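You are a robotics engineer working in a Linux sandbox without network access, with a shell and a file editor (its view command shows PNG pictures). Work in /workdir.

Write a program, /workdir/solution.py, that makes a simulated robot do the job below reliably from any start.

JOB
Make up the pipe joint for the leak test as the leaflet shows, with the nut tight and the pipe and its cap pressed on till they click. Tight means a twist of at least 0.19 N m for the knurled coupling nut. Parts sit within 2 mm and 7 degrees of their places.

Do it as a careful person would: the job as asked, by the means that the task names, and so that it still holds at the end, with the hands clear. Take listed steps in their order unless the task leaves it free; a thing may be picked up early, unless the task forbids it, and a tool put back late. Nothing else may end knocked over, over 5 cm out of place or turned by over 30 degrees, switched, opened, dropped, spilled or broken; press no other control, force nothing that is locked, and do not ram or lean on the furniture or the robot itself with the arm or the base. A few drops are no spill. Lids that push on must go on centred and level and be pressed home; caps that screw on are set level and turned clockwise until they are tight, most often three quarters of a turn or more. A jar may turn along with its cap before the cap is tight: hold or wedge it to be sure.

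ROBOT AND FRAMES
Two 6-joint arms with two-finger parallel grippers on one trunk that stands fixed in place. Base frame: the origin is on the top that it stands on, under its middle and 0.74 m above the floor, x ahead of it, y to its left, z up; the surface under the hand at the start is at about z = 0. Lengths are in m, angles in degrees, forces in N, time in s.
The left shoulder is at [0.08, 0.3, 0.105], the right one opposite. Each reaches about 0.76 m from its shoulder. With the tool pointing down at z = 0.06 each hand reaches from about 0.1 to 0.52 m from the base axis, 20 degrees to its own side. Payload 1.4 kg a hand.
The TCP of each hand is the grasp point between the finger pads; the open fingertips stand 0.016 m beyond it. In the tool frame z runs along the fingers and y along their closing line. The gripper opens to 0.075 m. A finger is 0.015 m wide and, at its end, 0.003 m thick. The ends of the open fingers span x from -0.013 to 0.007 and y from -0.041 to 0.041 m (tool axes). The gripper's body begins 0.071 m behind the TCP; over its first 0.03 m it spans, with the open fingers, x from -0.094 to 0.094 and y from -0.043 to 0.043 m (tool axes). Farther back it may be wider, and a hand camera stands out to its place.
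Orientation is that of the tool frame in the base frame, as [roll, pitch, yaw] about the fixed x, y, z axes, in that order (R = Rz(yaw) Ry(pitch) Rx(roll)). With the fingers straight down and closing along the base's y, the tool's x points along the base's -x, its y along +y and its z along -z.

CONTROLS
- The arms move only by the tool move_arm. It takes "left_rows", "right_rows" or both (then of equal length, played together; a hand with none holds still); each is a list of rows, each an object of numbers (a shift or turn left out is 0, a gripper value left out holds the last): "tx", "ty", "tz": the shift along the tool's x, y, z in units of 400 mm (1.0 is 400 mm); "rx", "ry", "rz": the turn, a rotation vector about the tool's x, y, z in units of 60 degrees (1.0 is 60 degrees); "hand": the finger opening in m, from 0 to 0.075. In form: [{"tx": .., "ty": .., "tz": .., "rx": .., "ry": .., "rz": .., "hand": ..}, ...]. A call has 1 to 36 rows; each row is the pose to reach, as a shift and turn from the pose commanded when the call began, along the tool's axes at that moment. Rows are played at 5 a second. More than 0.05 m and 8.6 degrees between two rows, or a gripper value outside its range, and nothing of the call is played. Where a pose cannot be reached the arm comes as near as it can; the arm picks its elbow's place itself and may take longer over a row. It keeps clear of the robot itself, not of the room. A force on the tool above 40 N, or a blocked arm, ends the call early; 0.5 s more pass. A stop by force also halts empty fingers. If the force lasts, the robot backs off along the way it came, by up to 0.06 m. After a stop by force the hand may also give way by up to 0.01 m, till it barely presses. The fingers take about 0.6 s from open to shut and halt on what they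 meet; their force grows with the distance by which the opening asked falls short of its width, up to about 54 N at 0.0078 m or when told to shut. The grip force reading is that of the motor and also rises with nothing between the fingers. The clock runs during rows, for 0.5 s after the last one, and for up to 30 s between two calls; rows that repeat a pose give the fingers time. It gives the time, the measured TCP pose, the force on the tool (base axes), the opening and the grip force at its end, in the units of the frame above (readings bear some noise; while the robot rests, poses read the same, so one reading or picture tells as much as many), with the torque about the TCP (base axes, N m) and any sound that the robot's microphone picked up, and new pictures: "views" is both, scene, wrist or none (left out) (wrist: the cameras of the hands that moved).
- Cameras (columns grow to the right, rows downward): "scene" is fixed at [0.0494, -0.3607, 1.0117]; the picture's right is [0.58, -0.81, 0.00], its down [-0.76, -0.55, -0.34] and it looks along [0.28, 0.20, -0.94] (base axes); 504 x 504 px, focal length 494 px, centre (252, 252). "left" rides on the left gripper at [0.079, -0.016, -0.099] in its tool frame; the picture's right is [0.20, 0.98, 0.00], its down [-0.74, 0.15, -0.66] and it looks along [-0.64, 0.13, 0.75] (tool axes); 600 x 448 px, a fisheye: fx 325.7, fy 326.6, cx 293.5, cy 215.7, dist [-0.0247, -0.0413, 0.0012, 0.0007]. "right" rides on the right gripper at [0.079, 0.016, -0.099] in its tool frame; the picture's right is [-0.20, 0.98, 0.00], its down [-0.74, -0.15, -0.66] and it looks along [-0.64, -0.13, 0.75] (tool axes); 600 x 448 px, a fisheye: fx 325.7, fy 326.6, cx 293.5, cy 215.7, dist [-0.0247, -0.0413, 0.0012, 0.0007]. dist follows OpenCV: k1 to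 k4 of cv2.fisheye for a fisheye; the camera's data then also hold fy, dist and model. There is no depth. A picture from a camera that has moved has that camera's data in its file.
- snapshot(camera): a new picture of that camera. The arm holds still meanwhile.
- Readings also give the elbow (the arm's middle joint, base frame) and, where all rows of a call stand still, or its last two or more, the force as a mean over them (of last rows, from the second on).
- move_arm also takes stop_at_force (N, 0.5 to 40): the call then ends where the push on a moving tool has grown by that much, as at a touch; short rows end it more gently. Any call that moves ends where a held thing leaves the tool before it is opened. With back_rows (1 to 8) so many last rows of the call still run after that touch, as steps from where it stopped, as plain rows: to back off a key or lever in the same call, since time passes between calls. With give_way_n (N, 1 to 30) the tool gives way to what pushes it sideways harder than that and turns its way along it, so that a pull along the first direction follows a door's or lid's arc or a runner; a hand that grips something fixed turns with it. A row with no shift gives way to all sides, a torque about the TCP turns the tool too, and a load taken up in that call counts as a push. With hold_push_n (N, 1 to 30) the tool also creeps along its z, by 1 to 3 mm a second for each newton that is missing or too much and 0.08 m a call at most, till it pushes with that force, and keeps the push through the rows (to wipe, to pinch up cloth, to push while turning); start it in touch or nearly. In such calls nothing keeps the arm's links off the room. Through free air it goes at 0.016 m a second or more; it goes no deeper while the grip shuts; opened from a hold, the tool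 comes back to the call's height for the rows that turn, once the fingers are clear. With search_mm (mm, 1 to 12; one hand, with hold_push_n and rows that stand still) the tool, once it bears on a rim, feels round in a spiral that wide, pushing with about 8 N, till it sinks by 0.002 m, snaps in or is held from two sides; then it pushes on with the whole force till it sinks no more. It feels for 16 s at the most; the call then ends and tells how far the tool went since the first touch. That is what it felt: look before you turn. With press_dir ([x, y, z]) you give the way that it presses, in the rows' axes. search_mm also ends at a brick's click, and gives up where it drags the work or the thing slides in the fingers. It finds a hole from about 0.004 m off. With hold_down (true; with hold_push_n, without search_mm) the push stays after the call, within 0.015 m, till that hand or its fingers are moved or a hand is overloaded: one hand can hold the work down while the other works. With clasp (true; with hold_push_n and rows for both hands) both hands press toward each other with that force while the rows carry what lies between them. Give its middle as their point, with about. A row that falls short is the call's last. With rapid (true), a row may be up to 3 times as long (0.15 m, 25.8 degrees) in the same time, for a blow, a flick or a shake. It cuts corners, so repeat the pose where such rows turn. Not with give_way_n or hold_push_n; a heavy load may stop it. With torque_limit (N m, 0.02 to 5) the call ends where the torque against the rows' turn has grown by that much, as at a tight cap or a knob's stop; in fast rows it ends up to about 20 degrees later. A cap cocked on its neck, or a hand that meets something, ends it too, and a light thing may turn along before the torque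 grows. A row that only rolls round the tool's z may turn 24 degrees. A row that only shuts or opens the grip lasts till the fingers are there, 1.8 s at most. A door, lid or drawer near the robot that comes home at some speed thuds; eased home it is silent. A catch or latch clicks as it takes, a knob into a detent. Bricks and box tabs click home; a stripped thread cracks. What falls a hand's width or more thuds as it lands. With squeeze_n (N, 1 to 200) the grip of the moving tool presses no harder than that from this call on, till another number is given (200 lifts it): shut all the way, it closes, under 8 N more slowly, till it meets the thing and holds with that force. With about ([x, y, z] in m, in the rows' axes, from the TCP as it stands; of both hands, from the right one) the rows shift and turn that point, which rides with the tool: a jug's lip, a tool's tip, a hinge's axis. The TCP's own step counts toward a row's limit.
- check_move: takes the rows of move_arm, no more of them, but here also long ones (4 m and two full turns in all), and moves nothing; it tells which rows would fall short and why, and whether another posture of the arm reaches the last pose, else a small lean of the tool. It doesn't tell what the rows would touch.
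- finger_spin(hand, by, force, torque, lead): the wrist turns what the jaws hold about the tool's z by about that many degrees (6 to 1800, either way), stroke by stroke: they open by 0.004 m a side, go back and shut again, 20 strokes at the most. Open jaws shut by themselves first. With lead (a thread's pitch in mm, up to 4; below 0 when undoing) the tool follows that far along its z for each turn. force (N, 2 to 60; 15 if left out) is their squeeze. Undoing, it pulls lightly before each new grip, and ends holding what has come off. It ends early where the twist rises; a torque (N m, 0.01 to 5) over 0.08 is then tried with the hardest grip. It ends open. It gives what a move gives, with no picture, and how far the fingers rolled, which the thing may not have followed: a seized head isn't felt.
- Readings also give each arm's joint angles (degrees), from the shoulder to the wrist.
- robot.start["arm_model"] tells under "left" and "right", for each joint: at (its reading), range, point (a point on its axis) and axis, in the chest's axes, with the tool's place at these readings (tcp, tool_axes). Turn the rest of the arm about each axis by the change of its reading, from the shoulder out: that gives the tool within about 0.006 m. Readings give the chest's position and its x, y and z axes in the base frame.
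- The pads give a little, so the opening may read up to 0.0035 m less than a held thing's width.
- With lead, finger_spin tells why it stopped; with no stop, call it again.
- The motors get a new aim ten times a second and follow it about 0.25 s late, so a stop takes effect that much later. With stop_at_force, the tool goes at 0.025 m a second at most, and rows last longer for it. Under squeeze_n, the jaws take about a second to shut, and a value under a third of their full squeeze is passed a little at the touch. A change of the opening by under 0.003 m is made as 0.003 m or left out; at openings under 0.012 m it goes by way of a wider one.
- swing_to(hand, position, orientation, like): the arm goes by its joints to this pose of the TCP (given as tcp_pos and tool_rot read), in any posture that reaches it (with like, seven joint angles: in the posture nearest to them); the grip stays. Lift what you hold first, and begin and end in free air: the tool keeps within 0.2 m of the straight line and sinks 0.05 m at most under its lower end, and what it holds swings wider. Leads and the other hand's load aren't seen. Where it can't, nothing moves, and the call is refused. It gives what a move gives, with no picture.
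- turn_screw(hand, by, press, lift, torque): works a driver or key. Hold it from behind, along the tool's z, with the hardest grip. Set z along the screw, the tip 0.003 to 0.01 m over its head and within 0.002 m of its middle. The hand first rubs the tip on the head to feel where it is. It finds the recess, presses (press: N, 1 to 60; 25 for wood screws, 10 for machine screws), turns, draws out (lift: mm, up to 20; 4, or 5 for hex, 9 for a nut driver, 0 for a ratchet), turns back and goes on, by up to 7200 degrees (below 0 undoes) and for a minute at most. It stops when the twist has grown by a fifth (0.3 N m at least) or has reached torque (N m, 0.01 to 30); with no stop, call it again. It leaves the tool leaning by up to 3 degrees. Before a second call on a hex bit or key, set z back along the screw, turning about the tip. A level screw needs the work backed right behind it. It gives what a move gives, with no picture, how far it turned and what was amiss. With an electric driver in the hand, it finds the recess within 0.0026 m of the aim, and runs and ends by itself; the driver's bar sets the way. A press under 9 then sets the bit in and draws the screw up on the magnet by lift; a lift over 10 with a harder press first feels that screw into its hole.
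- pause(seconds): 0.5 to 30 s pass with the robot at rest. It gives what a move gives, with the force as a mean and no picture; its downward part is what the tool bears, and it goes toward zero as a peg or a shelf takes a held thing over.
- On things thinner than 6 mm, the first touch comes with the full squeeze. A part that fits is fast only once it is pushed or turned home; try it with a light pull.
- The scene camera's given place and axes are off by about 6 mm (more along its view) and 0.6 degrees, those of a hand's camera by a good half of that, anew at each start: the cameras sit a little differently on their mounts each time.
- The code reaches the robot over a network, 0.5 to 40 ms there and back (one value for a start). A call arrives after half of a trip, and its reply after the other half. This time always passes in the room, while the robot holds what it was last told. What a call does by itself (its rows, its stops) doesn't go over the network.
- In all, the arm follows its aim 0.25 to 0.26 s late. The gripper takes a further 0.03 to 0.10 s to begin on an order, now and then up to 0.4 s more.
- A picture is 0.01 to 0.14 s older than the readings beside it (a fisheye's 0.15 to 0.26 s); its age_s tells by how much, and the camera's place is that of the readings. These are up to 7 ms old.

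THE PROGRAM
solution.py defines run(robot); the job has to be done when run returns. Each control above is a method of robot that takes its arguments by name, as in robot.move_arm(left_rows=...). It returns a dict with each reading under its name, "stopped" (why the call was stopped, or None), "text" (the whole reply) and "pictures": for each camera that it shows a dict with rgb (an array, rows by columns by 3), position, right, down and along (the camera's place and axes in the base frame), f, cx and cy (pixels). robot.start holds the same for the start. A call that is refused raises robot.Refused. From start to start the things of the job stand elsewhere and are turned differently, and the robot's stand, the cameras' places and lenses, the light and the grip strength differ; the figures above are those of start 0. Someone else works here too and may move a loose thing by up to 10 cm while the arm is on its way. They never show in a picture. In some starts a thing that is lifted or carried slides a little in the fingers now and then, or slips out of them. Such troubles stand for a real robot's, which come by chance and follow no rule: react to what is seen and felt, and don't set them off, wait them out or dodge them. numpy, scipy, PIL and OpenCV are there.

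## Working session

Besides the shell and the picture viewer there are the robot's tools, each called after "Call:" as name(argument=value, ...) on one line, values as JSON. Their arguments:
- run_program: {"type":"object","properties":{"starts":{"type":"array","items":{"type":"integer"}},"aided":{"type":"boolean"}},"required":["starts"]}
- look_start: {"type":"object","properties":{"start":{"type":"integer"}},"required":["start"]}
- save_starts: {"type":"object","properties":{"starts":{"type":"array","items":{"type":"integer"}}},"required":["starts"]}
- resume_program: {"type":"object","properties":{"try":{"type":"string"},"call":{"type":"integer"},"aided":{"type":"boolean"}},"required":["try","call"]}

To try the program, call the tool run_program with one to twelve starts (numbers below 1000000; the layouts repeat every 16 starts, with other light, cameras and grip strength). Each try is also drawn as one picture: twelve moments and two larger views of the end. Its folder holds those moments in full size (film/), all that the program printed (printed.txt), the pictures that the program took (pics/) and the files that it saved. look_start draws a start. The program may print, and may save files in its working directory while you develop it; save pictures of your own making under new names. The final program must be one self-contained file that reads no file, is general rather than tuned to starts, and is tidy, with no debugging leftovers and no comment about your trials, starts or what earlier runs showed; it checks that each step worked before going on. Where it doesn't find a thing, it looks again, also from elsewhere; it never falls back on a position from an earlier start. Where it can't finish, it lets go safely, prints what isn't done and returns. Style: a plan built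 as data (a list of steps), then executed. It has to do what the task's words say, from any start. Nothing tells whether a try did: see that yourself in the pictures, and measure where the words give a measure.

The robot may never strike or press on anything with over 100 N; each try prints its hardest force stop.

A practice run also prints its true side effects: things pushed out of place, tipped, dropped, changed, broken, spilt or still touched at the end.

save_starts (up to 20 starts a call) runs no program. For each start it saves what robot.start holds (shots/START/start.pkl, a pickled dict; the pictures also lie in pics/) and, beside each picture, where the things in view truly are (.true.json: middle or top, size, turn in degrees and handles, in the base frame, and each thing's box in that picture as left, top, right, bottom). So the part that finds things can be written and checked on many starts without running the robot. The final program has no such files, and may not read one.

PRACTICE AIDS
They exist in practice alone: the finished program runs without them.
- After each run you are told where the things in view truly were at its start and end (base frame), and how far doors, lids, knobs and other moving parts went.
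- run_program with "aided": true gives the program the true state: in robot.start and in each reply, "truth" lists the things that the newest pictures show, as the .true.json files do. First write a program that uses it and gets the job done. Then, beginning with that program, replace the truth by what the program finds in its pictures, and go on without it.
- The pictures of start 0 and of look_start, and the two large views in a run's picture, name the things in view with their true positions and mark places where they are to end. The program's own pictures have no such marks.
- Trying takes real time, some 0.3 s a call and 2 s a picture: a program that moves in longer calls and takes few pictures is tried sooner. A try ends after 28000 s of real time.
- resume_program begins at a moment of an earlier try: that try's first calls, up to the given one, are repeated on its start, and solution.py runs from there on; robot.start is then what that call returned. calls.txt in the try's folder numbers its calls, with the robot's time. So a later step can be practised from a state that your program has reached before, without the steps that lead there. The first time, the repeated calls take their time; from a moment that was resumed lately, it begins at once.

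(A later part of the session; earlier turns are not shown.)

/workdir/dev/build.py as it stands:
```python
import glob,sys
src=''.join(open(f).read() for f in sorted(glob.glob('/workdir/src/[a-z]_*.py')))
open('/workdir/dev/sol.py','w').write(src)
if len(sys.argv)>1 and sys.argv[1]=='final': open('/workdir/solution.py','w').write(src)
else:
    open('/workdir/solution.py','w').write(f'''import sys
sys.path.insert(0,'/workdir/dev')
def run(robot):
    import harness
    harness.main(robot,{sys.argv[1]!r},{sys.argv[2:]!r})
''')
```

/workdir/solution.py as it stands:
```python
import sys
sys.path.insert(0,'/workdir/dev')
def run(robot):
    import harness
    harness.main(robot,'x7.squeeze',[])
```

```bash
cd /workdir; cat src/e_hand.py src/f_scene.py
```

```text
# ---------------------------------------------------------------- moving the hand

WIDE = 0.075
ROW_SHIFT, ROW_TURN = 0.4, 60 * DEG
# How far each joint trails its command against friction.
FRICTION = np.array([0.25, 0.3, 0.4, 0.4, 0.35, 0.3]) * DEG
MOST_LAG = spread(1.5, 1.5, 0.6, 0.6)
STIFFNESS = np.array([80.0, 80, 80, 10, 10, 10])


class Trouble(Exception):
    """A step that did not work."""


def facing(heading, tilt):
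    """The tool's turn with the fingers down, leaning outward by tilt along a heading (degrees)."""
    return turn(heading * DEG * UP) @ turn([0, -tilt * DEG, 0]) @ np.diag([-1.0, 1, -1])


def between(a, b, step, turn_step=6 * DEG):
    """Poses in even steps from a (left out) to b."""
    change = b.minus(a)
    count = int(max(1, np.ceil(np.linalg.norm(change[:3]) / step), np.ceil(np.linalg.norm(change[3:]) / turn_step)))
    return [a.moved(change * k / count) for k in range(1, count + 1)]


class Hand:
    """The right hand, moved in true base coordinates."""

    def __init__(self, robot):
        self.robot = robot
        self.chain = Chain(robot.start["arm_model"]["right"], np.array(robot.start["chest position"]))
        self.q, self.lean, self.lag, self.sounds = None, np.zeros(6), np.zeros(6), ""
        self.note(robot.start)
        self.command = self.read
        self.belief = Belief(self.read.inv() @ View(robot.start["pictures"]["right"]).pose)

    def note(self, reply):
        q = np.radians(reply["right_joint angles"])[JOINTS]
        if self.q is not None:
            self.lean = np.clip(self.lean + (q - self.q) / (0.25 * DEG), -1, 1)
        self.q = q
        self.read = Pose(reply["right_tcp_pos"], Rotation.from_euler("xyz", reply["right_tool_rot"], degrees=True).as_matrix())
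        self.force, self.torque = np.array(reply["right_ft_force"]), np.array(reply["right_ft_torque"])
        self.opening, self.squeeze, self.text = reply["right_opening"], reply["right_gripper_force"], reply.get("text", "")
        self.stopped = reply.get("stopped") or "out of reach" in self.text
        self.sounds += " ".join(line for line in self.text.splitlines() if line.startswith("heard"))

    def call(self, control, **arguments):
        self.note(getattr(self.robot, control)(**arguments))

    def error(self, posture):
        """Takes a read pose to the true one; near the last picture, also by what only that picture showed."""
        error = posture.error(self.belief.errors)
        if not self.belief.shots:
            return error
        last = self.belief.shots[-1]
        nearness = np.exp(-np.sum((posture.tool.minus(last.posture.tool) / np.repeat([0.08, 0.35], 3)) ** 2))
        return (error @ posture.tool).moved(nearness * last.slack) @ posture.tool.inv()

    @property
    def tool(self):
        return self.error(Posture(self.chain, self.q, self.lean, self.read)) @ self.read

    def reading_at(self, goal, q=None, margin=2 * DEG):
        """What the pose will read with the tool truly at goal, the joint angles there, and how far they miss."""
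        q = self.q if q is None else q
        read, miss = goal, 0.0
        for _ in range(3):
            read = self.error(Posture(self.chain, q, self.lean, read)).inv() @ goal
            q, miss = self.chain.solve(read, q, margin)
        return read, q, miss

    def heading_of(self, place):
        return float(np.degrees(np.arctan2(*(place - self.chain.points[0])[1::-1])))

    def play(self, poses, opening=None, **options):
        """Commands a run of read poses, one to a row."""
        poses = [pose for a, b in zip([self.command] + poses, poses) for pose in between(a, b, 0.045, 8.2 * DEG)]
        for first in range(0, len(poses), 36):
            rows, batch = [], poses[first:first + 36]
            for pose in batch:
                local = self.command.inv() @ pose
                values = np.r_[local.p / ROW_SHIFT, rotvec(local.R) / ROW_TURN]
                rows.append(dict(zip(("tx", "ty", "tz", "rx", "ry", "rz"), values.tolist())))
                if opening is not None:
                    rows[-1]["hand"] = float(np.clip(opening, 0, WIDE))
            self.call("move_arm", right_rows=rows, **options)
            self.command = self.read if self.stopped else batch[-1]
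            if self.stopped:
                break

    def path(self, goals, step, force=0.0):
        """Read poses along straight lines through true poses, each as near as the joints allow."""
        poses, q, corner = [], self.q, self.command
        for goal in goals:
            line = between(corner, self.loaded(self.reading_at(goal, q)[0], force), step)
            corner = line[-1]
            for pose in line:
                q, miss = self.chain.solve(pose, q)
                poses.append(pose if miss < 0.1 * MM else self.chain.frames(q)[2])
        return poses, q

    def move(self, *goals, step=0.035, rest=1, **options):
        """Goes in straight lines through true poses, and rests for so many rows at the last."""
        poses, _ = self.path(goals, step)
        self.play(poses + poses[-1:] * rest, **options)

    def ease(self, *goals, step=0.003, shake=3.0, steady=(0, 0, 0.01), free=True, force=0.0, **options):
        """Like move, but shakes the joints out of their friction on the way, about a steady point of the tool."""
        poses, q = self.path(goals, step, force)
        points, axes, tool = self.chain.frames(q)
        patterns = FRICTION * (1 - 2 * np.indices([2] * 6).reshape(6, -1).T)[:32]
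        quietest = patterns[np.linalg.norm(patterns @ joint_rates(points, axes, tool(steady))[:3].T, axis=1).argmin()]
        twitch = shake * joint_rates(points, axes, tool.p) @ quietest
        sizes = np.r_[np.ones(len(poses)), 1, 0.8, 0.65, 0.5, 0.35, 0.2, 0, 0]
        sizes[-2::-2] *= -1
        poses += poses[-1:] * 8
        self.play([pose.moved(twitch * size - self.lag * (force == 0)) for pose, size in zip(poses, sizes)], **options)
        if free and not self.stopped:
            self.lag += 0.4 * (np.clip(self.read.minus(self.command), -MOST_LAG, MOST_LAG) - self.lag)

    def shift(self, shift, **options):
        self.move(self.tool.shifted(shift), **options)

    def loaded(self, rest, force):
        """The command under which the tool stays at the read pose rest and bears down with that force."""
        q, _ = self.chain.solve(rest, self.q, 0)
        points, axes, tool = self.chain.frames(q)
        return self.chain.frames(q - force * joint_rates(points, axes, tool.p)[2] / STIFFNESS)[2] if force else rest

    def grip(self, opening, rows=4, **options):
        self.play([self.command] * rows, opening, **options)

    def holds(self, width):
        return self.opening > width - 0.006

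    def shot(self):
        """A picture from where the hand comes to rest, and a Shot to hold what it shows."""
        for _ in range(8):
            before = self.read
            self.call("pause", seconds=0.5)
            if np.linalg.norm(self.read.minus(before) * [1, 1, 1, 0.1, 0.1, 0.1]) < 0.5 * MM:
                break
        view = View(self.robot.snapshot(camera="right")["pictures"]["right"])
        shot = Shot(Posture(self.chain, self.q, self.lean, view.pose @ self.belief.given_mount.inv()), SLACK)
        view.blind_to_hand(self.opening, self.belief.mount)
        self.belief.in_view(shot, view, ())
        return shot, view


# ---------------------------------------------------------------- finding the things

REACHES = (12, 8, 5, 3, 2, 2)
BOARD_TOP = 0.008
RING_SEATS = np.array([[x, y, 0] for x in (-40, 40) for y in (-45, 45)]) * MM
LEAST_MATCH = {"stand": 0.55, "thrust ring": 0.45}


class Scene:
    """The things by name, kept in step with the pictures."""

    def __init__(self, hand):
        self.hand, self.belief = hand, hand.belief
        self.things = {}
        self.fingertips = Thing("fingertips", Pose(), held=True)
        self.shot = self.view = None

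    def __getitem__(self, name):
        return self.things[name]

    def __contains__(self, name):
        return name in self.things

    def put(self, name, thing):
        self.drop(name)
        self.things[name] = thing
        return thing

    def drop(self, name):
        """Forgets where a thing is; what earlier pictures of it tell about the arm is kept."""
        thing = self.things.pop(name, None)
        if thing in self.belief.things and sum(thing in shot.sightings for shot in self.belief.shots) < 2:
            self.belief.things.remove(thing)

    def loosen(self, names, doubt):
        for name in names:
            if name in self and not self[name].held:
                self.put(name, Thing(self[name].kind, self[name].pose, doubt))

    def pose_of(self, name):
        thing = self.things[name]
        return self.hand.tool @ thing.pose if thing.held else thing.pose

    def look(self, held=False):
        """Takes a picture and fits the things to it; a held thing only if asked to."""
        self.shot, self.view = self.hand.shot()
        self.refit(REACHES, held)

    def refit(self, reaches, held=False):
        things = [thing for thing in self.things.values() if held or not thing.held]
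        hiding = [thing for thing in self.things.values() if thing not in things]
        self.belief.fit(self.shot, self.view, things + [self.fingertips] * (self.hand.opening > WIDE - MM), reaches, hiding)

    def sees(self, name):
        """Whether the last picture shows the thing where it is thought to be."""
        return name in self and shows_well(self[name])

    def posts(self, but=None):
        """What stands about, as rows of x, y, radius and top."""
        rows = []
        for name, thing in self.things.items():
            place = thing.pose.p
            if name == but or thing.held:
                continue
            if name == "stand":
                rows += [(*place[:2], FITTING.radius, FITTING.height), (*place[:2], 0.08, thing.shape.plate.height)]
            elif name == "ring board":
                rows += [(*seat[:2], 0.0155, 0.024) for seat in thing.pose(RING_SEATS)
                         if but not in self or np.linalg.norm((seat - self[but].pose.p)[:2]) > 0.012]
            elif isinstance(thing.shape, Turned):
                rows.append((*place[:2], thing.shape.radius, place[2] + thing.shape.height))
        return np.array(rows).reshape(-1, 4)

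    def stand_ins(self, but=None):
        placed = self.belief.in_view(self.shot, self.view, self.things.values())
        return [placed[thing] for name, thing in self.things.items() if name != but]

    def candidates(self, name, kind, middle, radius, height, doubt):
        """Fits of a shape near middle in the last picture, the best first."""
        others, rough = self.stand_ins(but=name), kind in ("stand", "fitting")
        yaws = np.arange(0, 90, 6) * DEG if kind == "stand" else (0,)
        fits = [Thing(kind, pose, doubt)
                for pose in self.view.scan(kind, middle, radius, height, yaws, 4 if rough else 1.5, others)]
        for fit in fits:
            self.view.refine(fit, (14, 10, 7, 5, 3, 2, 2) if rough else (5, 3, 2, 2), others)
        return sorted(fits, key=lambda fit: -fit.support * fit.match / (fit.support + 15))

    def adopt(self, name, fit, height, doubt):
        """Takes a fit in the last picture for the thing, which stands upright at about that height."""
        upright = Pose(np.r_[fit.pose.p[:2], height], aligning(fit.pose.axis, UP) @ fit.pose.R)
        thing = self.put(name, Thing(fit.kind, upright, doubt))
        self.belief.things.append(thing)
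        self.shot.sightings[thing] = self.view.sight(fit, self.stand_ins(but=name), 2)
        self.belief.settle(3)
        self.refit((4, 3, 2, 2))

    def ahead(self):
        """The middle of the stretch of table that the last picture shows."""
        return self.view.on_level(self.view.centre - [0, 50], 0.0)

    def find(self, name):
        """Seeks a thing all over the last picture."""
        self.drop(name)
        if name == "stand":
            self._find_stand()
        elif name.endswith("board"):
            self._find_board(name)
        else:
            self._find_part(name)
        return name in self

    def _find_stand(self):
        for fitting in self.candidates("stand", "fitting", self.ahead(), 0.2, 0, spread(30, 20, 5))[:2]:
            fits = self.candidates("stand", "stand", fitting.pose.p, 0.01, fitting.pose.p[2], spread(30, 20, 5, 10))
            if fits and shows_well(fits[0], 60):
                return self.adopt("stand", fits[0], 0.0, spread(100, 0.3, 0.1, 20))

    def _find_board(self, name):
        fit = Thing("board", self.view.dark_plate(SHAPES["board"], self.ahead(), 0.25), spread(30, 10, 2, 10))
        self.view.refine(fit, (14, 10, 7, 5, 3, 2, 2), self.stand_ins())
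        taken = any(np.linalg.norm(thing.pose.p - fit.pose.p) < 0.13 for thing in self.things.values()
                    if thing.kind in ("board", "stand"))
        if fit.match > 0.8 and fit.support > 50 and not taken:
            self.adopt(name, fit, 0.0, spread(100, 0.3, 0.1, 20))

    def _find_part(self, name):
        others = [thing for thing in self.things.values() if thing.kind != "board" and not thing.held]
        for fit in self.candidates(name, name, self.ahead(), 0.2, 0.012, spread(20, 6, 0.5)):
            taken = any(np.linalg.norm((other.pose.p - fit.pose.p)[:2]) < fit.shape.radius + 0.008 for other in others)
            pale = name == "thrust ring" and self.view.tone(fit.pose, 0.0168, 0.006) > 0.38 * self.view.tone(fit.pose, 0.035, 0)
            if shows_well(fit, 25) and -0.01 < fit.pose.p[2] < 0.032 and not taken and not pale:
                return self.adopt(name, fit, 0.012, spread(100, 6, 0.3))


def shows_well(thing, support=15):
    return thing.match > LEAST_MATCH.get(thing.kind, 0.65) and thing.support > support
```

```bash
cd /workdir; cat src/g_job.py
```

```text
# ---------------------------------------------------------------- handling the parts

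class Part:
    """How a part is held: its width, and the height on it that comes to lie depth beyond the TCP; all in mm."""

    def __init__(self, board, width, height, depth):
        self.board = board
        self.width, self.height, self.depth = width * MM, height * MM, depth * MM


PARTS = {
    "pipe": Part("coupling board", 25, 100, 4),
    "nut": Part("coupling board", 54, 24, 9),
    "cap": Part("coupling board", 38.8, 22, 5),
    "seal": Part("ring board", 34, 3, 4.5),
    "grip ring": Part("ring board", 34.4, 2, 5),
    "liner": Part("ring board", 24.4, 26, 11),
    "thrust ring": Part("ring board", 33.7, 6, 14),
}
# Where the hand goes to look: heading, distance from the arm's base, height and tilt.
LOOKOUTS = {
    "stand": [(17, 0.22, 0.2, 12), (-5, 0.22, 0.2, 12), (40, 0.24, 0.2, 12), (15, 0.3, 0.2, 20)],
    "ring board": [(51, 0.31, 0.2, 15), (58, 0.35, 0.18, 18), (43, 0.36, 0.19, 18), (68, 0.3, 0.2, 15),
                   (33, 0.3, 0.2, 15), (50, 0.44, 0.18, 28), (50, 0.22, 0.2, 12)],
    "coupling board": [(-28, 0.23, 0.2, 12), (-36, 0.26, 0.2, 15), (-18, 0.27, 0.2, 15), (-50, 0.25, 0.2, 15),
                       (-5, 0.24, 0.2, 12), (-28, 0.36, 0.2, 22)],
}
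# The height of each part's foot in the finished joint.
SEATS = {"pipe": 0.040, "seal": 0.070, "thrust ring": 0.075, "grip ring": 0.087, "nut": 0.067, "liner": 0.136, "cap": 0.138}
SOCKET_TOP, PIPE_TOP, RIM_SEAT, THREAD = 0.085, 0.160, 0.1587, 0.009
TIGHT = 0.45
PECKS = np.array([(0, 0), (0, 0), (0.9, 0), (-0.9, 0), (0, 0.8), (0, -0.8), (1.8, 0), (-1.8, 0), (0.9, 0.8),
                  (-0.9, -0.8), (0.9, -0.8), (-0.9, 0.8)]) * MM
TIP = 0.018
FINGER = np.array([(x, y, z) for z, back, y in ((18, -13, 3), (8, -20, 5), (-2, -26, 7), (-12, -33, 9), (-40, -48, 25))
                   for x in np.linspace(back, 7, 4) for y in (0, y)]) * MM
BODY = np.array([(x, y, -71) for x in np.linspace(-94, 94, 11) for y in (-43, -15, 15, 43)]) * MM


def gap(points, posts):
    """The least distance between points and upright posts."""
    across = np.linalg.norm(points[:, None, :2] - posts[:, :2], axis=-1) - posts[:, 2]
    return np.maximum(across, points[:, 2:] - posts[:, 3]).min(initial=1.0)


class Job:
    def __init__(self, robot):
        self.hand = Hand(robot)
        self.scene = Scene(self.hand)
        self.fitted, self.held, self.pinch, self.seal_pinch = [], None, None, None

    # ---- getting about

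    def travel(self, goal, **options):
        """Goes to a pose, over whatever stands in the way."""
        hand, posts = self.hand, self.scene.posts()
        start = hand.tool
        hang = max(TIP, start.p[2] - self.scene.pose_of(self.held).p[2]) if self.held else TIP
        route = [start] + between(start, goal, 0.03)
        raised = []
        for pose in route:
            near = np.maximum(np.linalg.norm(pose.p[:2] - posts[:, :2], axis=1) - posts[:, 2] - 0.06, 0)
            floor = (posts[:, 3] - 1.2 * near).max(initial=0.02) + hang + 0.014
            raised.append(pose.shifted(max(0, floor - pose.p[2]) * UP))
        hand.move(*raised, goal, **options)

    def lookout(self, heading, distance, height, tilt):
        base = self.hand.chain.points[0] * [1, 1, 0]
        return Pose(base + turn(heading * DEG * UP) @ [distance, 0, height], facing(heading, tilt))

    def beside(self, place, back, height, tilt, swing=0):
        heading = self.hand.heading_of(place) + swing
        return Pose(place * [1, 1, 0] + turn(heading * DEG * UP) @ [-back, 0, height], facing(heading, tilt))

    def look_from(self, goal):
        self.travel(goal)
        self.scene.look()

    # ---- finding

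    def find_stand(self):
        hand, scene = self.hand, self.scene
        scene.look()
        hand.move(hand.tool.shifted(0.06 * UP), opening=WIDE)
        for lookout in LOOKOUTS["stand"]:
            self.look_from(self.lookout(*lookout))
            if scene.find("stand"):
                for view in ((0.03, 0.16, 10), (0.02, 0.15, 28), (0.02, 0.15, 15, 35)):
                    self.look_from(self.beside(scene["stand"].pose.p, *view))
                if scene.sees("stand"):
                    return
        raise Trouble("the stand was not found")

    def locate(self, name):
        """Finds a part afresh, together with its board and the parts that are still on it."""
        scene, board = self.scene, PARTS[name].board
        names = [board] + [n for n, part in PARTS.items() if part.board == board and n not in self.fitted]
        for n in names:
            scene.drop(n)
        for count, lookout in enumerate(LOOKOUTS[board]):
            self.look_from(self.lookout(*lookout))
            for n in names:
                if n not in scene or (scene[n].support > 5 and not scene.sees(n) and scene[n].match < 0.4):
                    scene.find(n)
            if name in scene and count >= (1 if all(n in scene for n in names) else 2):
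                return
        if name not in scene:
            raise Trouble(f"the {name} was not found")

    # ---- picking up

    def gripping(self, name, foot, swing, tilt, floor=-1.0):
        """The tool's pose for holding a part that stands at foot, with the fingertips clear of the floor."""
        part = PARTS[name]
        R = facing(self.hand.heading_of(foot) + swing, tilt)
        pose = Pose(foot + part.height * UP - part.depth * R[:, 2], R)
        return pose.shifted(max(0, floor + 0.002 - pose(FINGER)[:, 2].min()) * UP)

    def room(self, name):
        return min(WIDE, PARTS[name].width + 0.014)

    def grasp_pose(self, name, swing, tilt):
        foot = self.scene[name].pose.p
        return self.gripping(name, foot, swing, tilt, BOARD_TOP if foot[2] > BOARD_TOP / 2 else 0.0)

    def choose_grip(self, name, tried):
        """The swing and tilt that keep the hand clear of other things and reach both the part and the joint."""
        hand, posts = self.hand, self.scene.posts(but=name)
        points = np.vstack([BODY] + [(FINGER + [0, opening / 2, 0]) * [1, side, 1]
                                     for opening in (self.room(name), PARTS[name].width) for side in (-1, 1)])
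        mouth = self.scene["stand"].pose((SOCKET_TOP if name == "pipe" else PIPE_TOP) * UP)
        options = []
        for tilt in range(15, 46, 5):
            above = hand.reading_at(self.gripping(name, mouth + 0.012 * UP, 0, tilt), margin=4 * DEG)[2]
            for swing in range(-75, 76, 15):
                tight = max(0, 0.007 - gap(self.grasp_pose(name, swing, tilt)(points), posts))
                cost = tilt / 10 + abs(swing) / 25 + tight / MM + above / MM + 3 * sum(abs(swing - s) < 20 for s in tried)
                options.append((cost, swing, tilt))
        best = (np.inf,)
        for cost, swing, tilt in sorted(options):
            if cost < best[0]:
                miss = hand.reading_at(self.grasp_pose(name, swing, tilt).shifted(0.03 * UP), margin=4 * DEG)[2]
                best = min(best, (cost + 3 * miss / MM, swing, tilt))
        return best[1:]

    def straddle(self, name, swing, tilt):
        """Brings the open fingers down around a part; says whether it was there."""
        hand, scene = self.hand, self.scene
        top = scene[name].shape.height - PARTS[name].height + 0.02
        self.look_from(self.grasp_pose(name, swing, tilt).shifted((top + 0.02) * UP))
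        if not scene.sees(name):
            return False
        hand.ease(self.grasp_pose(name, swing, tilt).shifted(top * UP), step=0.008, opening=self.room(name))
        scene.look()
        if not scene.sees(name):
            return False
        for _ in range(3):
            hand.ease(self.grasp_pose(name, swing, tilt), step=0.004)
            scene.look()
            miss = self.grasp_pose(name, swing, tilt).minus(hand.tool)
            if np.abs(miss[:3]).max() < 0.8 * MM:
                break
        return scene.sees(name) and np.abs(miss[:3]).max() < 2.5 * MM

    def take_along(self, name):
        """From now on the part is thought to lie midway between the fingers."""
        local = self.hand.tool.inv() @ self.scene[name].pose
        axis = unit(local.axis * [1, 0, 1])
        self.held = name
        self.pinch = Pose(local(PARTS[name].height * UP) * [1, 0, 1], np.c_[np.cross([0, 1, 0], axis), [0, 1, 0], axis])
        self.scene.put(name, self.in_hand(Pose(self.pinch.p - axis * PARTS[name].height, aligning(local.axis, axis) @ local.R)))

    def in_hand(self, local, tool=Pose()):
        """The held part as it lay at local, give or take a slide along its axis and a pivot between the pads."""
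        height = PARTS[self.held].height * UP
        local = local.shifted(-self.pinch.inv()(local(height))[0] * self.pinch.R[:, 0])
        doubt = np.r_[np.array([0.12, 0.3, 1.5]) * MM, np.array([0.5, 1.5, 0.5]) * DEG]
        return Thing(self.held, tool @ local, doubt, True, tool @ Pose(local(height), self.pinch.R))

    def look_at_held(self):
        """Looks anew at how the part lies in the fingers; says whether it is still there."""
        scene, name = self.scene, self.held
        thing = scene.put(name, self.in_hand(scene[name].pose))
        scene.look(held=True)
        if thing.match < 0.55:
            tool, others = self.hand.belief.tool_of(scene.shot), scene.stand_ins(but=name)
            trials = [self.in_hand((hinge(thing.pose(PARTS[name].height * UP), [0, pivot * DEG, 0]) @ thing.pose)
                                   .shifted(slide * MM * self.pinch.axis), tool)
                      for slide in range(-9, 7, 3) for pivot in range(-24, 25, 8)]
            for trial in trials:
                scene.view.refine(trial, (4, 3, 2), others)
            best = max(trials, key=lambda trial: trial.match * trial.support)
            if best.match > thing.match + 0.1 and best.support > thing.support:
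                thing = scene.put(name, self.in_hand(tool.inv() @ best.pose))
                scene.refit((3, 2, 2), held=True)
        return thing.match > 0.4 if name == "seal" else self.hand.holds(PARTS[name].width)

    def lift_seal(self):
        """Pinches the soft seal just so far that it does not clamp the peg inside it, and draws it off."""
        hand = self.hand
        hand.grip(0.031)
        hand.command, self.seal_pinch = hand.read, hand.opening + 0.3 * MM
        for _ in range(8):
            hand.grip(0.0375, rows=2)
            hand.grip(self.seal_pinch, rows=3)
            if 0.45 < hand.squeeze < 1.9:
                break
            self.seal_pinch += 0.2 * MM * np.sign(hand.squeeze - 1)
        self.take_along("seal")
        low = hand.command
        hand.play(between(low, low.shifted(0.022 * UP), 0.002) + [low.shifted(0.022 * UP)])
        if not hand.stopped and self.look_at_held() and self.steered.p[2] < 0.017:
            return True
        hand.play(between(hand.command, low, 0.004))
        return False

    def lift(self, name):
        """Shuts the fingers on a part and lifts it clear; says whether it came along."""
        if name == "seal":
            return self.lift_seal()
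        self.hand.grip(0)
        self.take_along(name)
        self.hand.ease(self.hand.tool.shifted(0.026 * UP), step=0.003, shake=2)
        return self.look_at_held()

    def pick(self, name):
        hand, scene, tried = self.hand, self.scene, []
        for _ in range(8):
            if name not in scene:
                self.locate(name)
            swing, tilt = self.choose_grip(name, tried)
            if self.straddle(name, swing, tilt):
                scene.loosen([n for n in scene.things if n not in self.fitted + ["stand", name]], spread(2, 0.5, 0.2, 1))
                if self.lift(name):
                    return
            tried.append(swing)
            self.held = None
            scene.drop(name)
            hand.grip(self.room(name))
            hand.shift(0.03 * UP, step=0.01)
            hand.grip(WIDE)
        raise Trouble(f"the {name} could not be picked up")
```

```bash
cd /workdir; cat src/h_joint.py; cat dev/j.py
```

```text
    # ---- setting on; heights are over the table, along the joint's axis

    @property
    def axis(self):
        """The foot of the joint's axis: that of the pipe, once it is in."""
        if "pipe" in self.fitted:
            return self.scene["pipe"].pose @ Pose(-SEATS["pipe"] * UP)
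        return self.scene["stand"].pose

    @property
    def steered(self):
        """In the tool frame: the foot of the held part, or else the point between the fingertips."""
        return self.scene[self.held].pose if self.held else Pose([0.004, 0, TIP], facing(0, 15).T)

    def aim(self, height, offset=(0, 0)):
        """The tool's pose that puts the steered point at that height, square to the axis."""
        local, base = self.steered, self.axis
        heading = self.hand.heading_of(base.p)
        R = facing(heading, np.degrees(np.arctan2(-local.axis[0], -local.axis[2])))
        R = aligning(R @ local.axis, base.axis) @ R
        return Pose(base(height * UP) + turn(heading * DEG * UP) @ [*offset, 0] - R @ local.p, R)

    def on_axis(self, point):
        """Where a point is against the axis: outward from the arm's base, to the left, and up."""
        base = self.axis
        height = (point - base.p) @ base.axis
        return turn(-self.hand.heading_of(base.p) * DEG * UP) @ (point - base(height * UP)) + height * UP

    @property
    def place(self):
        return self.on_axis(self.hand.tool(self.steered.p))

    def bring(self, height, offset=(0, 0), **options):
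        """Eases the steered point to a place on the axis, and returns where it has got to."""
        self.hand.ease(self.aim(height, offset), steady=self.steered.p, **options)
        self.scene.look()
        if self.held and self.held != "seal" and not self.hand.holds(PARTS[self.held].width):
            raise Trouble(f"the {self.held} slipped out")
        return self.place

    def check_held(self):
        if not self.look_at_held():
            raise Trouble(f"the {self.held} slipped out")

    def hover(self, height, offset=(0, 0), within=0.5 * MM):
        for _ in range(4):
            if np.linalg.norm(self.bring(height, offset)[:2] - offset) < within:
                break

    def fetch(self, name, mouth):
        """Picks a part up and carries it to above a mouth at that height."""
        self.pick(name)
        self.travel(self.aim(mouth + 0.015))
        self.check_held()

    def thread(self, mouth, force=0.0):
        """Feels the held part into a mouth at that height."""
        for count, offset in enumerate(PECKS):
            if count % 3 == 1:
                self.hand.move(self.aim(mouth + 0.012), step=0.005)
                self.check_held()
            self.hover(mouth + 0.003, offset)
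            place = self.bring(mouth - 0.006, offset, step=0.0015, free=False)
            if place[2] > mouth - 0.003 and force:
                place = self.bring(mouth - 0.006, offset, step=0.0015, free=False, force=force)
            if place[2] < mouth - 0.003:
                return
        raise Trouble(f"the {self.held} would not go on")

    def slide(self, floor, force=0.0, most=26):
        """Pushes down to that height with as much force as it takes, up to most; returns the height reached."""
        height = self.place[2]
        while height > floor + MM and force <= most:
            goal = max(floor, height - 0.016)
            height, before = self.bring(goal, shake=2.5, free=False, force=force)[2], height
            force = force + 4 if before - height < (before - goal) / 2 else max(0.0, min(force + 2, self.hand.force[2]))
        self.bring(height, free=False)
        return height

    def press(self):
        """Presses the held part down till it clicks; says whether it did."""
        hand = self.hand
        hand.sounds = ""
        for force in (3, 6, 10, 15, 20, 25, 30, 34):
            rest = hand.read if force == 3 else Pose(np.r_[rest.p[:2], hand.read.p[2]], rest.R)
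            hand.play(between(hand.command, hand.loaded(rest, force), 0.003, 1 * DEG) + [hand.loaded(rest, force)])
            if "snap" in hand.sounds or "click" in hand.sounds:
                break
        hand.play(between(hand.command, Pose(np.r_[rest.p[:2], hand.read.p[2]], rest.R), 0.005, 2 * DEG))
        return "snap" in hand.sounds or "click" in hand.sounds

    def let_go(self):
        name, self.held = self.held, None
        self.hand.grip(min(WIDE, PARTS[name].width + 0.012))
        self.scene.drop(name)

    def tamp(self, top, floor, opening, most):
        """Pushes what lies on the axis down with the fingertips, from its top to floor; returns the height reached."""
        self.hover(top + 0.005, within=0.8 * MM)
        self.hand.grip(opening)
        height = self.slide(floor, 8, most)
        self.hand.move(self.aim(height + 0.006), step=0.003)
        self.hand.grip(0.05)
        return height

    def view_joint(self):
        self.look_from(self.beside(self.axis.p, 0.03, 0.225 if "cap" in self.fitted else 0.2, 15))

    def rise_of(self, name):
        """Looks for a part on the axis; returns how far above its seat it is, or None."""
        scene, base = self.scene, self.scene["stand"].pose
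        scene.drop(name)
        self.look_from(self.beside(base.p, 0.03, 0.225 if name == "cap" else 0.2, 15))
        others = scene.stand_ins()
        fits = [Thing(name, base @ Pose((SEATS[name] + rise) * UP), spread(0.3, 3, 0.5)) for rise in np.arange(0, 0.03, 0.003)]
        for fit in fits:
            scene.view.refine(fit, (4, 3, 2), others)
        best = max(fits, key=lambda fit: fit.match * fit.support)
        if best.match < 0.45:
            return None
        height = (best.pose.p - base.p) @ base.axis
        thing = scene.put(name, Thing(name, base @ Pose(height * UP), spread(0.3, 1.5, 0.4)))
        scene.refit((3, 2, 2))
        return (thing.pose.p - base.p) @ base.axis - SEATS[name]

    def confirm(self, name, rise=0.0, within=2.5 * MM):
        seen = self.rise_of(name)
        if seen is None or abs(seen - rise) > within:
            raise Trouble(f"the {name} is not in its place")
        self.fitted.append(name)

    # ---- the steps

    def fit_pipe(self):
        self.fetch("pipe", SOCKET_TOP)
        self.thread(SOCKET_TOP)
        self.slide(SEATS["pipe"] + 0.002, most=4)
        if not self.press():
            raise Trouble("the pipe did not click")
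        self.let_go()
        self.confirm("pipe")

    def seal_on_rim(self):
        """How far off the axis the seal lies on the pipe's rim; None if it is not there."""
        scene = self.scene
        seal = scene.put("seal", Thing("seal", self.axis @ Pose(RIM_SEAT * UP), spread(2, 0.4, 5)))
        scene.look()
        if seal.match > 0.45 and angle_between(seal.pose.axis, UP) < 10:
            return self.on_axis(seal.pose(PARTS["seal"].height * UP))[:2]

    def lay_seal(self):
        self.fetch("seal", PIPE_TOP)
        for tries_left in (2, 1, 0):
            self.hover(PIPE_TOP + 0.002)
            self.bring(RIM_SEAT - 0.3 * MM, step=0.0015, free=False)
            self.let_go()
            offset = self.seal_on_rim()
            if offset is None:
                raise Trouble("the seal did not stay on the pipe")
            if np.linalg.norm(offset) < 2 * MM or not tries_left:
                break
            self.hand.grip(self.seal_pinch - 1.2 * MM)
            self.take_along("seal")
        self.view_joint()
        if self.seal_on_rim() is None:
            raise Trouble("the seal did not stay on the pipe")
        self.fitted.append("seal")

    def fit_thrust_ring(self):
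        scene = self.scene
        offset = self.on_axis(scene["seal"].pose(PARTS["seal"].height * UP))[:2]
        self.fetch("thrust ring", PIPE_TOP + 0.005)
        scene.drop("seal")
        for force in (22, 26, 30, 32):
            self.hover(PIPE_TOP + 0.007, offset)
            self.bring(PIPE_TOP + 0.004, offset, step=0.0015, free=False)
            height = self.bring(PIPE_TOP + 0.002, offset / 2, shake=2.5, free=False, force=force)[2]
            if height < PIPE_TOP + 0.001:
                break
        if height > PIPE_TOP - 0.004:
            self.thread(PIPE_TOP - 0.001, 14)
        height = self.slide(SOCKET_TOP + 0.002, 10)
        self.let_go()
        top = SEATS["thrust ring"] + SHAPES["thrust ring"].height
        if self.tamp(height + SHAPES["thrust ring"].height, top, 0.0275, 24) > top + 0.004:
            raise Trouble("the seal and the thrust ring did not go home")
        self.fitted.append("thrust ring")

    def fit_grip_ring(self):
        self.fetch("grip ring", PIPE_TOP)
        self.thread(PIPE_TOP)
        self.slide(SEATS["grip ring"] + 0.005, most=12)
        self.let_go()
        self.confirm("grip ring")

    def set_nut(self):
        self.fetch("nut", PIPE_TOP)
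        self.thread(PIPE_TOP)
        self.scene.drop("grip ring")
        self.slide(SEATS["nut"] + THREAD, most=8)
        self.let_go()
        self.confirm("nut", THREAD)

    def upright(self, height, tilt=0):
        """The tool's pose with the TCP at that height on the axis."""
        return Pose(self.axis(height * UP), facing(self.hand.heading_of(self.axis.p), tilt))

    def tighten(self):
        hand = self.hand
        hand.move(self.upright(0.185, 12), self.upright(0.13, 5), self.upright(0.107), step=0.015, opening=WIDE)
        self.scene.look()
        hand.ease(self.upright(0.107))
        middle = hand.command

        def roll(angle, push=0.0):
            start = rotvec((middle.inv() @ hand.command).R)[2] / DEG
            angles = np.linspace(start, angle, int(abs(angle - start) / 8) + 2)[1:]
            hand.play([middle @ Pose(push * UP, turn(a * DEG * UP)) for a in np.r_[angles, angle]])
            return rotvec((middle.inv() @ hand.read).R)[2] / DEG

        stiff = 0
        for _ in range(12):
            hand.grip(0.066, rows=2)
            aim = angle = roll(-80)
            hand.grip(0, rows=3)
            while aim < 75 and hand.torque[2] < TIGHT and stiff < 7:
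                aim += 4 if hand.torque[2] > 0.14 or stiff else 20
                angle = roll(aim, 0.004)
                stiff += hand.torque[2] > 0.3
            if hand.torque[2] >= TIGHT or stiff >= 7:
                break
        else:
            raise Trouble("the nut did not come tight")
        roll(angle)
        hand.grip(WIDE)
        roll(0)
        hand.move(self.upright(0.13, 5), self.upright(0.185, 12), step=0.015)
        self.fitted.remove("nut")
        self.confirm("nut")

    def fit_liner(self):
        self.fetch("liner", PIPE_TOP)
        self.thread(PIPE_TOP, 14)
        height = self.slide(SEATS["liner"] + 0.008, 10)
        self.let_go()
        self.tamp(height + SHAPES["liner"].height, SEATS["liner"] + SHAPES["liner"].height + 0.5 * MM, 0.017, 26)
        self.confirm("liner")

    def fit_cap(self):
        self.fetch("cap", PIPE_TOP + 0.003)
        self.thread(PIPE_TOP + 0.002)
        self.scene.drop("liner")
        self.slide(SEATS["cap"] + 0.002, most=4)
        if not self.press():
            raise Trouble("the cap did not click")
        self.let_go()
        self.confirm("cap")

    def retire(self):
        self.travel(self.lookout(0, 0.2, 0.22, 12))


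PLAN = [
    ("find the stand", Job.find_stand),
    ("press the pipe into the socket", Job.fit_pipe),
    ("lay the seal on the pipe", Job.lay_seal),
    ("push the seal home with the thrust ring", Job.fit_thrust_ring),
    ("put the grip ring on", Job.fit_grip_ring),
    ("set the nut on", Job.set_nut),
    ("screw the nut tight", Job.tighten),
    ("push the liner in", Job.fit_liner),
    ("press the cap on", Job.fit_cap),
    ("take the hand away", Job.retire),
]


def run(robot):
    job = Job(robot)
    for number, (text, action) in enumerate(PLAN):
        try:
            action(job)
        except (Trouble, robot.Refused) as trouble:
            print(f"Stopped: {trouble}. Not done: " + "; ".join(text for text, _ in PLAN[number:]) + ".")
            return
    print("The joint is made up.")
"""Runs the plan with logging: j.go FIRST LAST [checkpoint]"""
from harness import *
import harness as H
SHORT={'pipe':'marked pipe','nut':'knurled coupling nut','cap':'push-on cap','liner':'pipe liner','seal':'rubber seal'}
def tt(name):
    t=H.REC.truth.get(SHORT.get(name,name))
    return '' if t is None else 'T(%.0f %.0f z%.0f t%d y%.0f)'%(t['centre'][0]*1e3,t['centre'][1]*1e3,t['foot_top_z'][0]*1e3,t['tilt'],t['yaw'])
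JOB=None;NOW=[]
STEP={3:['seal','thrust ring'],7:['liner'],2:['seal']}
def hook():
    if hasattr(Scene,'_hooked'): return
    Scene._hooked=True
    look=Scene.look
    def look2(sc,*a,**k):
        look(sc,*a,**k);j=JOB
        extra=''
        if j and j.held and j.held in sc:
            l=sc[j.held].pose
            extra='HELD %s loc %s tilt %.1f foot %s %s'%(j.held,l(PARTS[j.held].height*UP)*1e3,angle_between(sc.pose_of(j.held).axis,UP),j.place*1e3,tt(j.held))
        elif j and 'pipe' in j.fitted and np.linalg.norm(j.place[:2])<0.01: extra='TIPS %s'%(j.place*1e3)+' '.join(n[:4]+tt(n) for n in PARTS if n!='pipe' and n in NOW)
        say('    look',' '.join(f'{n[:6]}:{t.match:.2f}/{t.support:.0f}' for n,t in sc.things.items() if t.support>3 and t.kind!='board' and (not (j and j.held) or n in (j.held,'pipe') or j.held=='pipe' and n=='stand')),extra)
        draw(sc,'')
    Scene.look=look2
    def wrap(cls,name):
        f=getattr(cls,name)
        def g(s,*a,**k):
            r=f(s,*a,**k);say('  >',name,*[x for x in a if isinstance(x,(str,int,float))],'->',r if not isinstance(r,Pose) else '');return r
        setattr(cls,name,g)
    f0=Job.seal_on_rim
    def sor(s):
        r=f0(s);say('  > seal_on_rim',None if r is None else r*1e3,tt('seal'));return r
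    Job.seal_on_rim=sor
    for n in ('find',): wrap(Scene,n)
    for n in ('choose_grip','straddle','press','pick','slide','thread','rise_of','tamp'): wrap(Job,n)
def start(robot,cp=None):
    global JOB
    hook()
    JOB=restore(cp) if cp else Job(robot)
    return JOB
def go(robot,first='0',last='99',cp=None):
    job=start(robot,cp)
    for k,(text,fn) in enumerate(PLAN):
        if int(first)<=k<=int(last):
            say('=====',k,text)
            try: NOW[:]=STEP.get(k,[]);fn(job)
            except Trouble as e:
                print('TROUBLE',k,e);say('TROUBLE',e);return
            say('   ',*[n+tt(n) for n in job.fitted[-2:]]);checkpoint(job,str(k))
```

```bash
cd /workdir; cat dev/harness.py; cat dev/l2.py dev/ev.py dev/sl.py; ls runs | tail -30; python dev/build.py final; wc solution.py
```

```text
import sys,os,pickle,time,traceback,importlib,re
import numpy as np, cv2
import sol
from sol import *
np.set_printoptions(precision=2,suppress=True,linewidth=200)
LOG=None
def say(*a):
    print(*a,file=LOG,flush=True)
U=np.array([1e3,1e3,1e3,1/DEG,1/DEG,1/DEG])
class Rec:
    def __init__(s,robot,n=0):
        s.robot=robot;s.start=robot.start;s.Refused=robot.Refused;s.n=n;s.truth={};s.log=[];s.keep(robot.start)
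    def keep(s,r):
        for t in r.get('truth',[]) or []: s.truth[t['name']]=t
    def __getattr__(s,name):
        f=getattr(s.robot,name)
        def call(**kw):
            s.n+=1;r=f(**kw);s.keep(r)
            rr=dict(r);rr['pictures']={k:{**v,'rgb':cv2.imencode('.png',np.asarray(v['rgb']))[1]} for k,v in r.get('pictures',{}).items()}
            s.log.append((s.n,name,kw,rr))
            o={k:v for k,v in kw.items() if not k.endswith('rows')};rows=kw.get('right_rows')
            extra=' | '.join(l for l in r.get('text','').split('\n') if l and not re.match(r'(t:|left_|right_|chest|pict|Pict|truth|right joints allow)',l))
            say(f'#{s.n}',name,len(rows) if rows else '',o,('hand %.4f'%rows[-1]['hand']) if rows and 'hand' in rows[-1] else '','t',r.get('t'),r.get('right_tcp_pos'),'F',r.get('right_ft_force'),'T',r.get('right_ft_torque'),'o',r.get('right_opening'),r.get('right_gripper_force'),extra[:400])
            return r
        return call
REC=None
def truth(name):
    for k,t in REC.truth.items():
        if k.endswith(name) or (name=='liner' and 'liner' in k): return '%s c=%s tilt=%s z=%s size=%s'%(name,np.array(t['centre'])*1e3,t.get('tilt'),np.array(t.get('foot_top_z',0))*1e3,np.array(t['size'])*1e3)
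def draw(scene,tag):
    v=scene.view;k=1.5
    im=cv2.resize((255*(v.rgb/255.)**.7).astype(np.uint8),None,fx=k,fy=k,interpolation=cv2.INTER_CUBIC)
    P=scene.belief.in_view(scene.shot,v,scene.things.values())
    for t,p in P.items():
        v.blind=v.rim if t.held else v.rim|v.hand
        e,uv,n=v.outline(p,P.values())
        if len(e)<2: continue
        s,w=v.find_edges(e,uv,n,2)
        for u,ss,ww in zip(uv,s,w):
            cv2.circle(im,tuple(np.round(((u+.5)*k-.5)*16).astype(int)),8,(0,255,0) if ww>0.2 and abs(ss)<1 else (255,0,255),-1,cv2.LINE_AA,4)
    cv2.putText(im,f'{REC.n} {tag}',(5,20),0,.6,(255,255,0),2)
    cv2.imwrite(f'ov_{REC.n:03d}.jpg',im[:520,:,::-1],[cv2.IMWRITE_JPEG_QUALITY,90])
def report(scene,tag=''):
    say('   look',tag,'slack',scene.shot.slack*U,' '.join(f'{n}:{t.match:.2f}/{t.support:.0f}' for n,t in scene.things.items() if t.support>0))
    draw(scene,tag)
def checkpoint(state,tag):
    h=state.hand;r=h.robot;h.robot=None;v=state.scene.view;state.scene.view=None
    pickle.dump((state,REC.n,REC.truth),open(f'cp_{tag}.pkl','wb'));h.robot=r;state.scene.view=v
    say('== checkpoint',tag,'call',REC.n)
def restore(path):
    state,REC.n,REC.truth=pickle.load(open('/workdir/runs/'+path,'rb'));state.hand.robot=REC
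    if not hasattr(state.hand,'lag'): state.hand.lag=np.zeros(6)
    if not hasattr(state.hand,'command'): state.hand.command=state.hand.read
    if not hasattr(state,'seal_pinch'): state.seal_pinch=None
    return state
def main(robot,script,args):
    global LOG,REC
    LOG=open('log.txt','w');REC=Rec(robot)
    try:
        name,_,fn=script.partition('.')
        getattr(importlib.import_module(name),fn or 'run')(REC,*args)
    except Exception:
        say(traceback.format_exc());print(traceback.format_exc()[-600:])
    pickle.dump((robot.start,REC.log),open('log.pkl','wb'))

class Replay:
    """Gives back the replies of a recorded run."""
    class Refused(Exception): pass
    def __init__(s,run):
        s.start,s.calls=pickle.load(open(f'/workdir/runs/{run}/log.pkl','rb'));s.i=0
    def __getattr__(s,name):
        def call(**kw):
            r=dict(s.calls[s.i][3]);s.i+=1
            r['pictures']={k:{**v,'rgb':cv2.imdecode(v['rgb'],1)} for k,v in r['pictures'].items()}
            return r
        return call
import sys,re,glob,os
# compact log: l2.py RUN [first last]
d=sorted(glob.glob('/workdir/runs/%03d_start%s'%(int(sys.argv[1].split('_')[0]),sys.argv[1].split('_')[1] if '_' in sys.argv[1] else '*')))[0]
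a,b=(int(sys.argv[2]),int(sys.argv[3])) if sys.argv[2:] else (0,9999)
n=a if a==0 else 0;out=[]
for l in open(d+'/log.txt'):
    l=l.rstrip()
    m=re.match(r'#(\d+) ',l)
    if m: n=int(m.group(1))
    if not a<=n<=b: continue
    if m and re.match(r'#\d+ (pause|snapshot)',l) and 'heard' not in l: 
        if 'snapshot' in l and out: out[-1]+=' @%d'%n
        continue
    if m:
        l=re.sub(r"'views': 'wrist',? ?| t [\d.]+|; the commanded pose is now the measured one|move_arm ",'',l).replace('{}','')
        l=re.sub(r' T \[\S+, \S+, (\S+)\]',lambda m:' Tz'+m.group(1) if abs(float(m.group(1)))>0.14 and os.environ.get('TZ_') else '',l)
        l=re.sub(r"snapshot.*",'snap',l)
        l=re.sub(r'\[(-?0\.\d+), (-?0\.\d+), (-?0\.\d+)\] F',lambda m:'z%.1f F'%(float(m.group(3))*1e3),l)
        l=re.sub(r' F \[(\S+), (\S+), (\S+)\]',lambda m:' F%.0f,%.0f,%.0f'%tuple(map(float,m.groups())),l)
        l=re.sub(r' o (\S+) (\S+)',lambda m:' o%.1f/%.0f'%(float(m.group(1))*1e3,float(m.group(2))),l)
        l=re.sub(r'hand (0\.\d+)',lambda m:'h%.1f'%(float(m.group(1))*1e3),l)
        out.append(re.sub(' +',' ',l))
    elif l.strip().startswith('look') and out and '|' not in out[-1][-3:]:
        l=re.sub(r'(\w{3})[\w ]*:(\d\.\d\d)/(\d+)',r'\1\2/\3',l.strip()[4:]).replace('0.','.').replace('HELD ','')
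        l=re.sub(r'(-?\d*\.\d)\d+(?=[ \]])',r'\1',l)
        out[-1]+=' |'+re.sub(' +',' ',l)
    else: out.append(l[:200])
print('\n'.join(out))
"""events in aided runs: jumps of things not held, slides in the fingers"""
import pickle,numpy as np,sys,glob
from scipy.spatial.transform import Rotation as Ro
np.set_printoptions(precision=1,suppress=True,linewidth=200)
for f in sorted(glob.glob('/workdir/runs/%03d_*/log.pkl'%int(sys.argv[1]))):
    print(f.split('/')[-2])
    st,log=pickle.load(open(f,'rb'))
    last={t['name']:(np.array(t['centre']),0) for t in st['truth']};grip=-1
    for n,name,kw,r in log:
        if r.get('right_gripper_force',0)>0.4 and r.get('right_opening',1)<0.07: grip=n
        if r.get('stopped'): print('  ',n,'STOP',r['stopped'][:90])
        if 'thud' in r.get('text',''): print('  ',n,[l for l in r['text'].split('\n') if 'thud' in l])
        for t in r.get('truth',[]) or []:
            c=np.array(t['centre'])
            if t['name'] in last:
                c0,n0=last[t['name']]
                if np.linalg.norm((c-c0)[:2])>0.004 and c0[2]<0.075 and c[2]<0.075 and abs(c[2]-c0[2])<0.012 and (grip<n0 or np.linalg.norm((c-np.array(r.get('right_tcp_pos',c+1)))[:2])>0.04): print('  ',n0,n,t['name'],c0*1e3,c*1e3,'tilt',t['tilt'])
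            last[t['name']]=(c,n)
"""jumps of the true foot height against the believed one while held; tries per pick; pecks"""
import sys,re,glob
for f in sorted(glob.glob('/workdir/runs/%03d_*/log.txt'%int(sys.argv[1]))):
    out=[];prev=None;n=0;cnt={}
    for l in open(f):
        m=re.match(r'#(\d+)',l)
        if m: n=int(m.group(1))
        m=re.search(r'HELD (.*) loc \[(.*?)\] tilt (\S+) foot \[(.*?)\] T\(\S+ \S+ z(\S+) t(\d+)',l)
        if m:
            loc=[float(x) for x in m.group(2).split()];d=float(m.group(5))-float(m.group(4).split()[2])
            cur=(m.group(1),d,loc[2],int(m.group(6)))
            if prev and prev[0]==cur[0] and (abs(cur[1]-prev[1])>2.4 or abs(cur[2]-prev[2])>1.2) or (not prev or prev[0]!=cur[0]) and abs(d+0.7)>2.2:
                out.append('%s@%d d%.1f z%.1f t%d'%(cur[0][:4],n,d,cur[2],cur[3]))
            prev=cur
        if 'straddle' in l and 'False' in l: out.append('miss '+l.split()[2][:4]+'@%d'%n)
        if l.startswith('#') and 'hand 0.0310' in l: cnt['seal']=cnt.get('seal',0)+1
        if 'TROUBLE' in l: out.append(l.strip())
    print(f.split('/')[-2],cnt,' | '.join(out)[:600])
032_start2
033_start2
034_start2
035_start2
036_start2
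037_start2
038_start2
039_start0
039_start1
039_start3
039_start4
039_start5
039_start6
040_start1
040_start10
040_start11
040_start12
040_start13
040_start14
040_start15
040_start18
040_start6
040_start7
040_start8
040_start9
041_start1
042_start1
043_start1
044_start9
045_start12
 1623  9226 76895 solution.py
```

```bash
cd /workdir; cp -r src dev/src40; grep -h -A0 "hand 0.0310" runs/040_*/log.txt | sed 's/.* o / /' | tr '\n' ';' | cut -c1-900; echo; grep -h "hand 0.03[23]" runs/040_*/log.txt | sed 's/.*hand \(0.0[0-9]*\).* o / \1 /' | tr '\n' ';' | cut -c1-2500; echo; grep -h "heard" runs/040_*/log.txt | sed 's/.*heard/heard/' | cut -c1-60 | sort | uniq -c; grep -h "HELD seal" runs/040_*/log.txt | sed 's/.*loc \[//; s/\].*//' | awk '{printf "%s ", $3}' | cut -c1-900
```

```text
 0.0325 9.6 ;--; 0.0327 8.9 ;--; 0.0324 9.6 ;--; 0.0327 14.5 ;--; 0.0324 9.9 ;--; 0.0328 9.8 ;--; 0.0323 11.7 ;--; 0.0324 8.9 ;--; 0.0328 9.6 ;--; 0.0327 16.1 ;--; 0.0327 15.5 ;--; 0.0326 10.2 ;--; 0.0326 9.2 ;--; 0.0323 6.4 ;--; 0.0327 10.7 ;

 0.0328 0.0331 2.6 ; 0.0330 0.0331 1.1 ; 0.0330 0.0331 2.1 ; 0.0332 0.0334 0.6 ; 0.0327 0.0328 2.0 ; 0.0329 0.0329 0.7 ; 0.0330 0.033 2.7 ; 0.0332 0.0333 1.2 ; 0.0327 0.0328 2.6 ; 0.0329 0.0331 0.4 ; 0.0327 0.0331 0.3 ; 0.0325 0.0328 4.6 ; 0.0327 0.0331 1.3 ; 0.0331 0.0335 0.0 ; 0.0329 0.0331 1.6 ; 0.0326 0.033 2.8 ; 0.0328 0.033 0.6 ; 0.0327 0.0328 1.4 ; 0.0331 0.0332 2.7 ; 0.0333 0.0334 0.5 ; 0.0330 0.0331 3.2 ; 0.0332 0.0334 1.5 ; 0.0330 0.0331 3.0 ; 0.0332 0.0334 1.3 ; 0.0329 0.033 2.4 ; 0.0331 0.0333 0.4 ; 0.0329 0.0333 0.6 ; 0.0329 0.033 1.9 ; 0.0331 0.033 0.4 ; 0.0329 0.033 0.5 ; 0.0326 0.0323 1.1 ; 0.0330 0.0332 2.4 ; 0.0332 0.0332 0.5 ;

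     21 heard: snap
      1 heard: thud
      1 heard: thud, thud, thud, thud | stopped in row 18 (right han
6.45 6.35 6.35 6.35 6.36 6.36 6.36 5.87 5.75 5.75 5.75 5.75 4.82 4.53 4.53 4.53 4.53 5.35 5.44 5.44 5.45 5.45 5.45 5.45 6.79 11.75 7.75 7.67 7.67 7.67 7.67 7.67 7.67 7.42 7.42 7.42 7.42 7.42 7.42 6.09 10.9 10.9 10.9 6.85 7.22 7.22 7.22 7.22 6.78 7.88 7.67 7.67 7.67 7.67 6.99 7.26 9.23 9.16 9.16 9.16 9.16 9.16 9.16 5.15 5.12 5.12 5.12 5.13 5.13 5.13 
```

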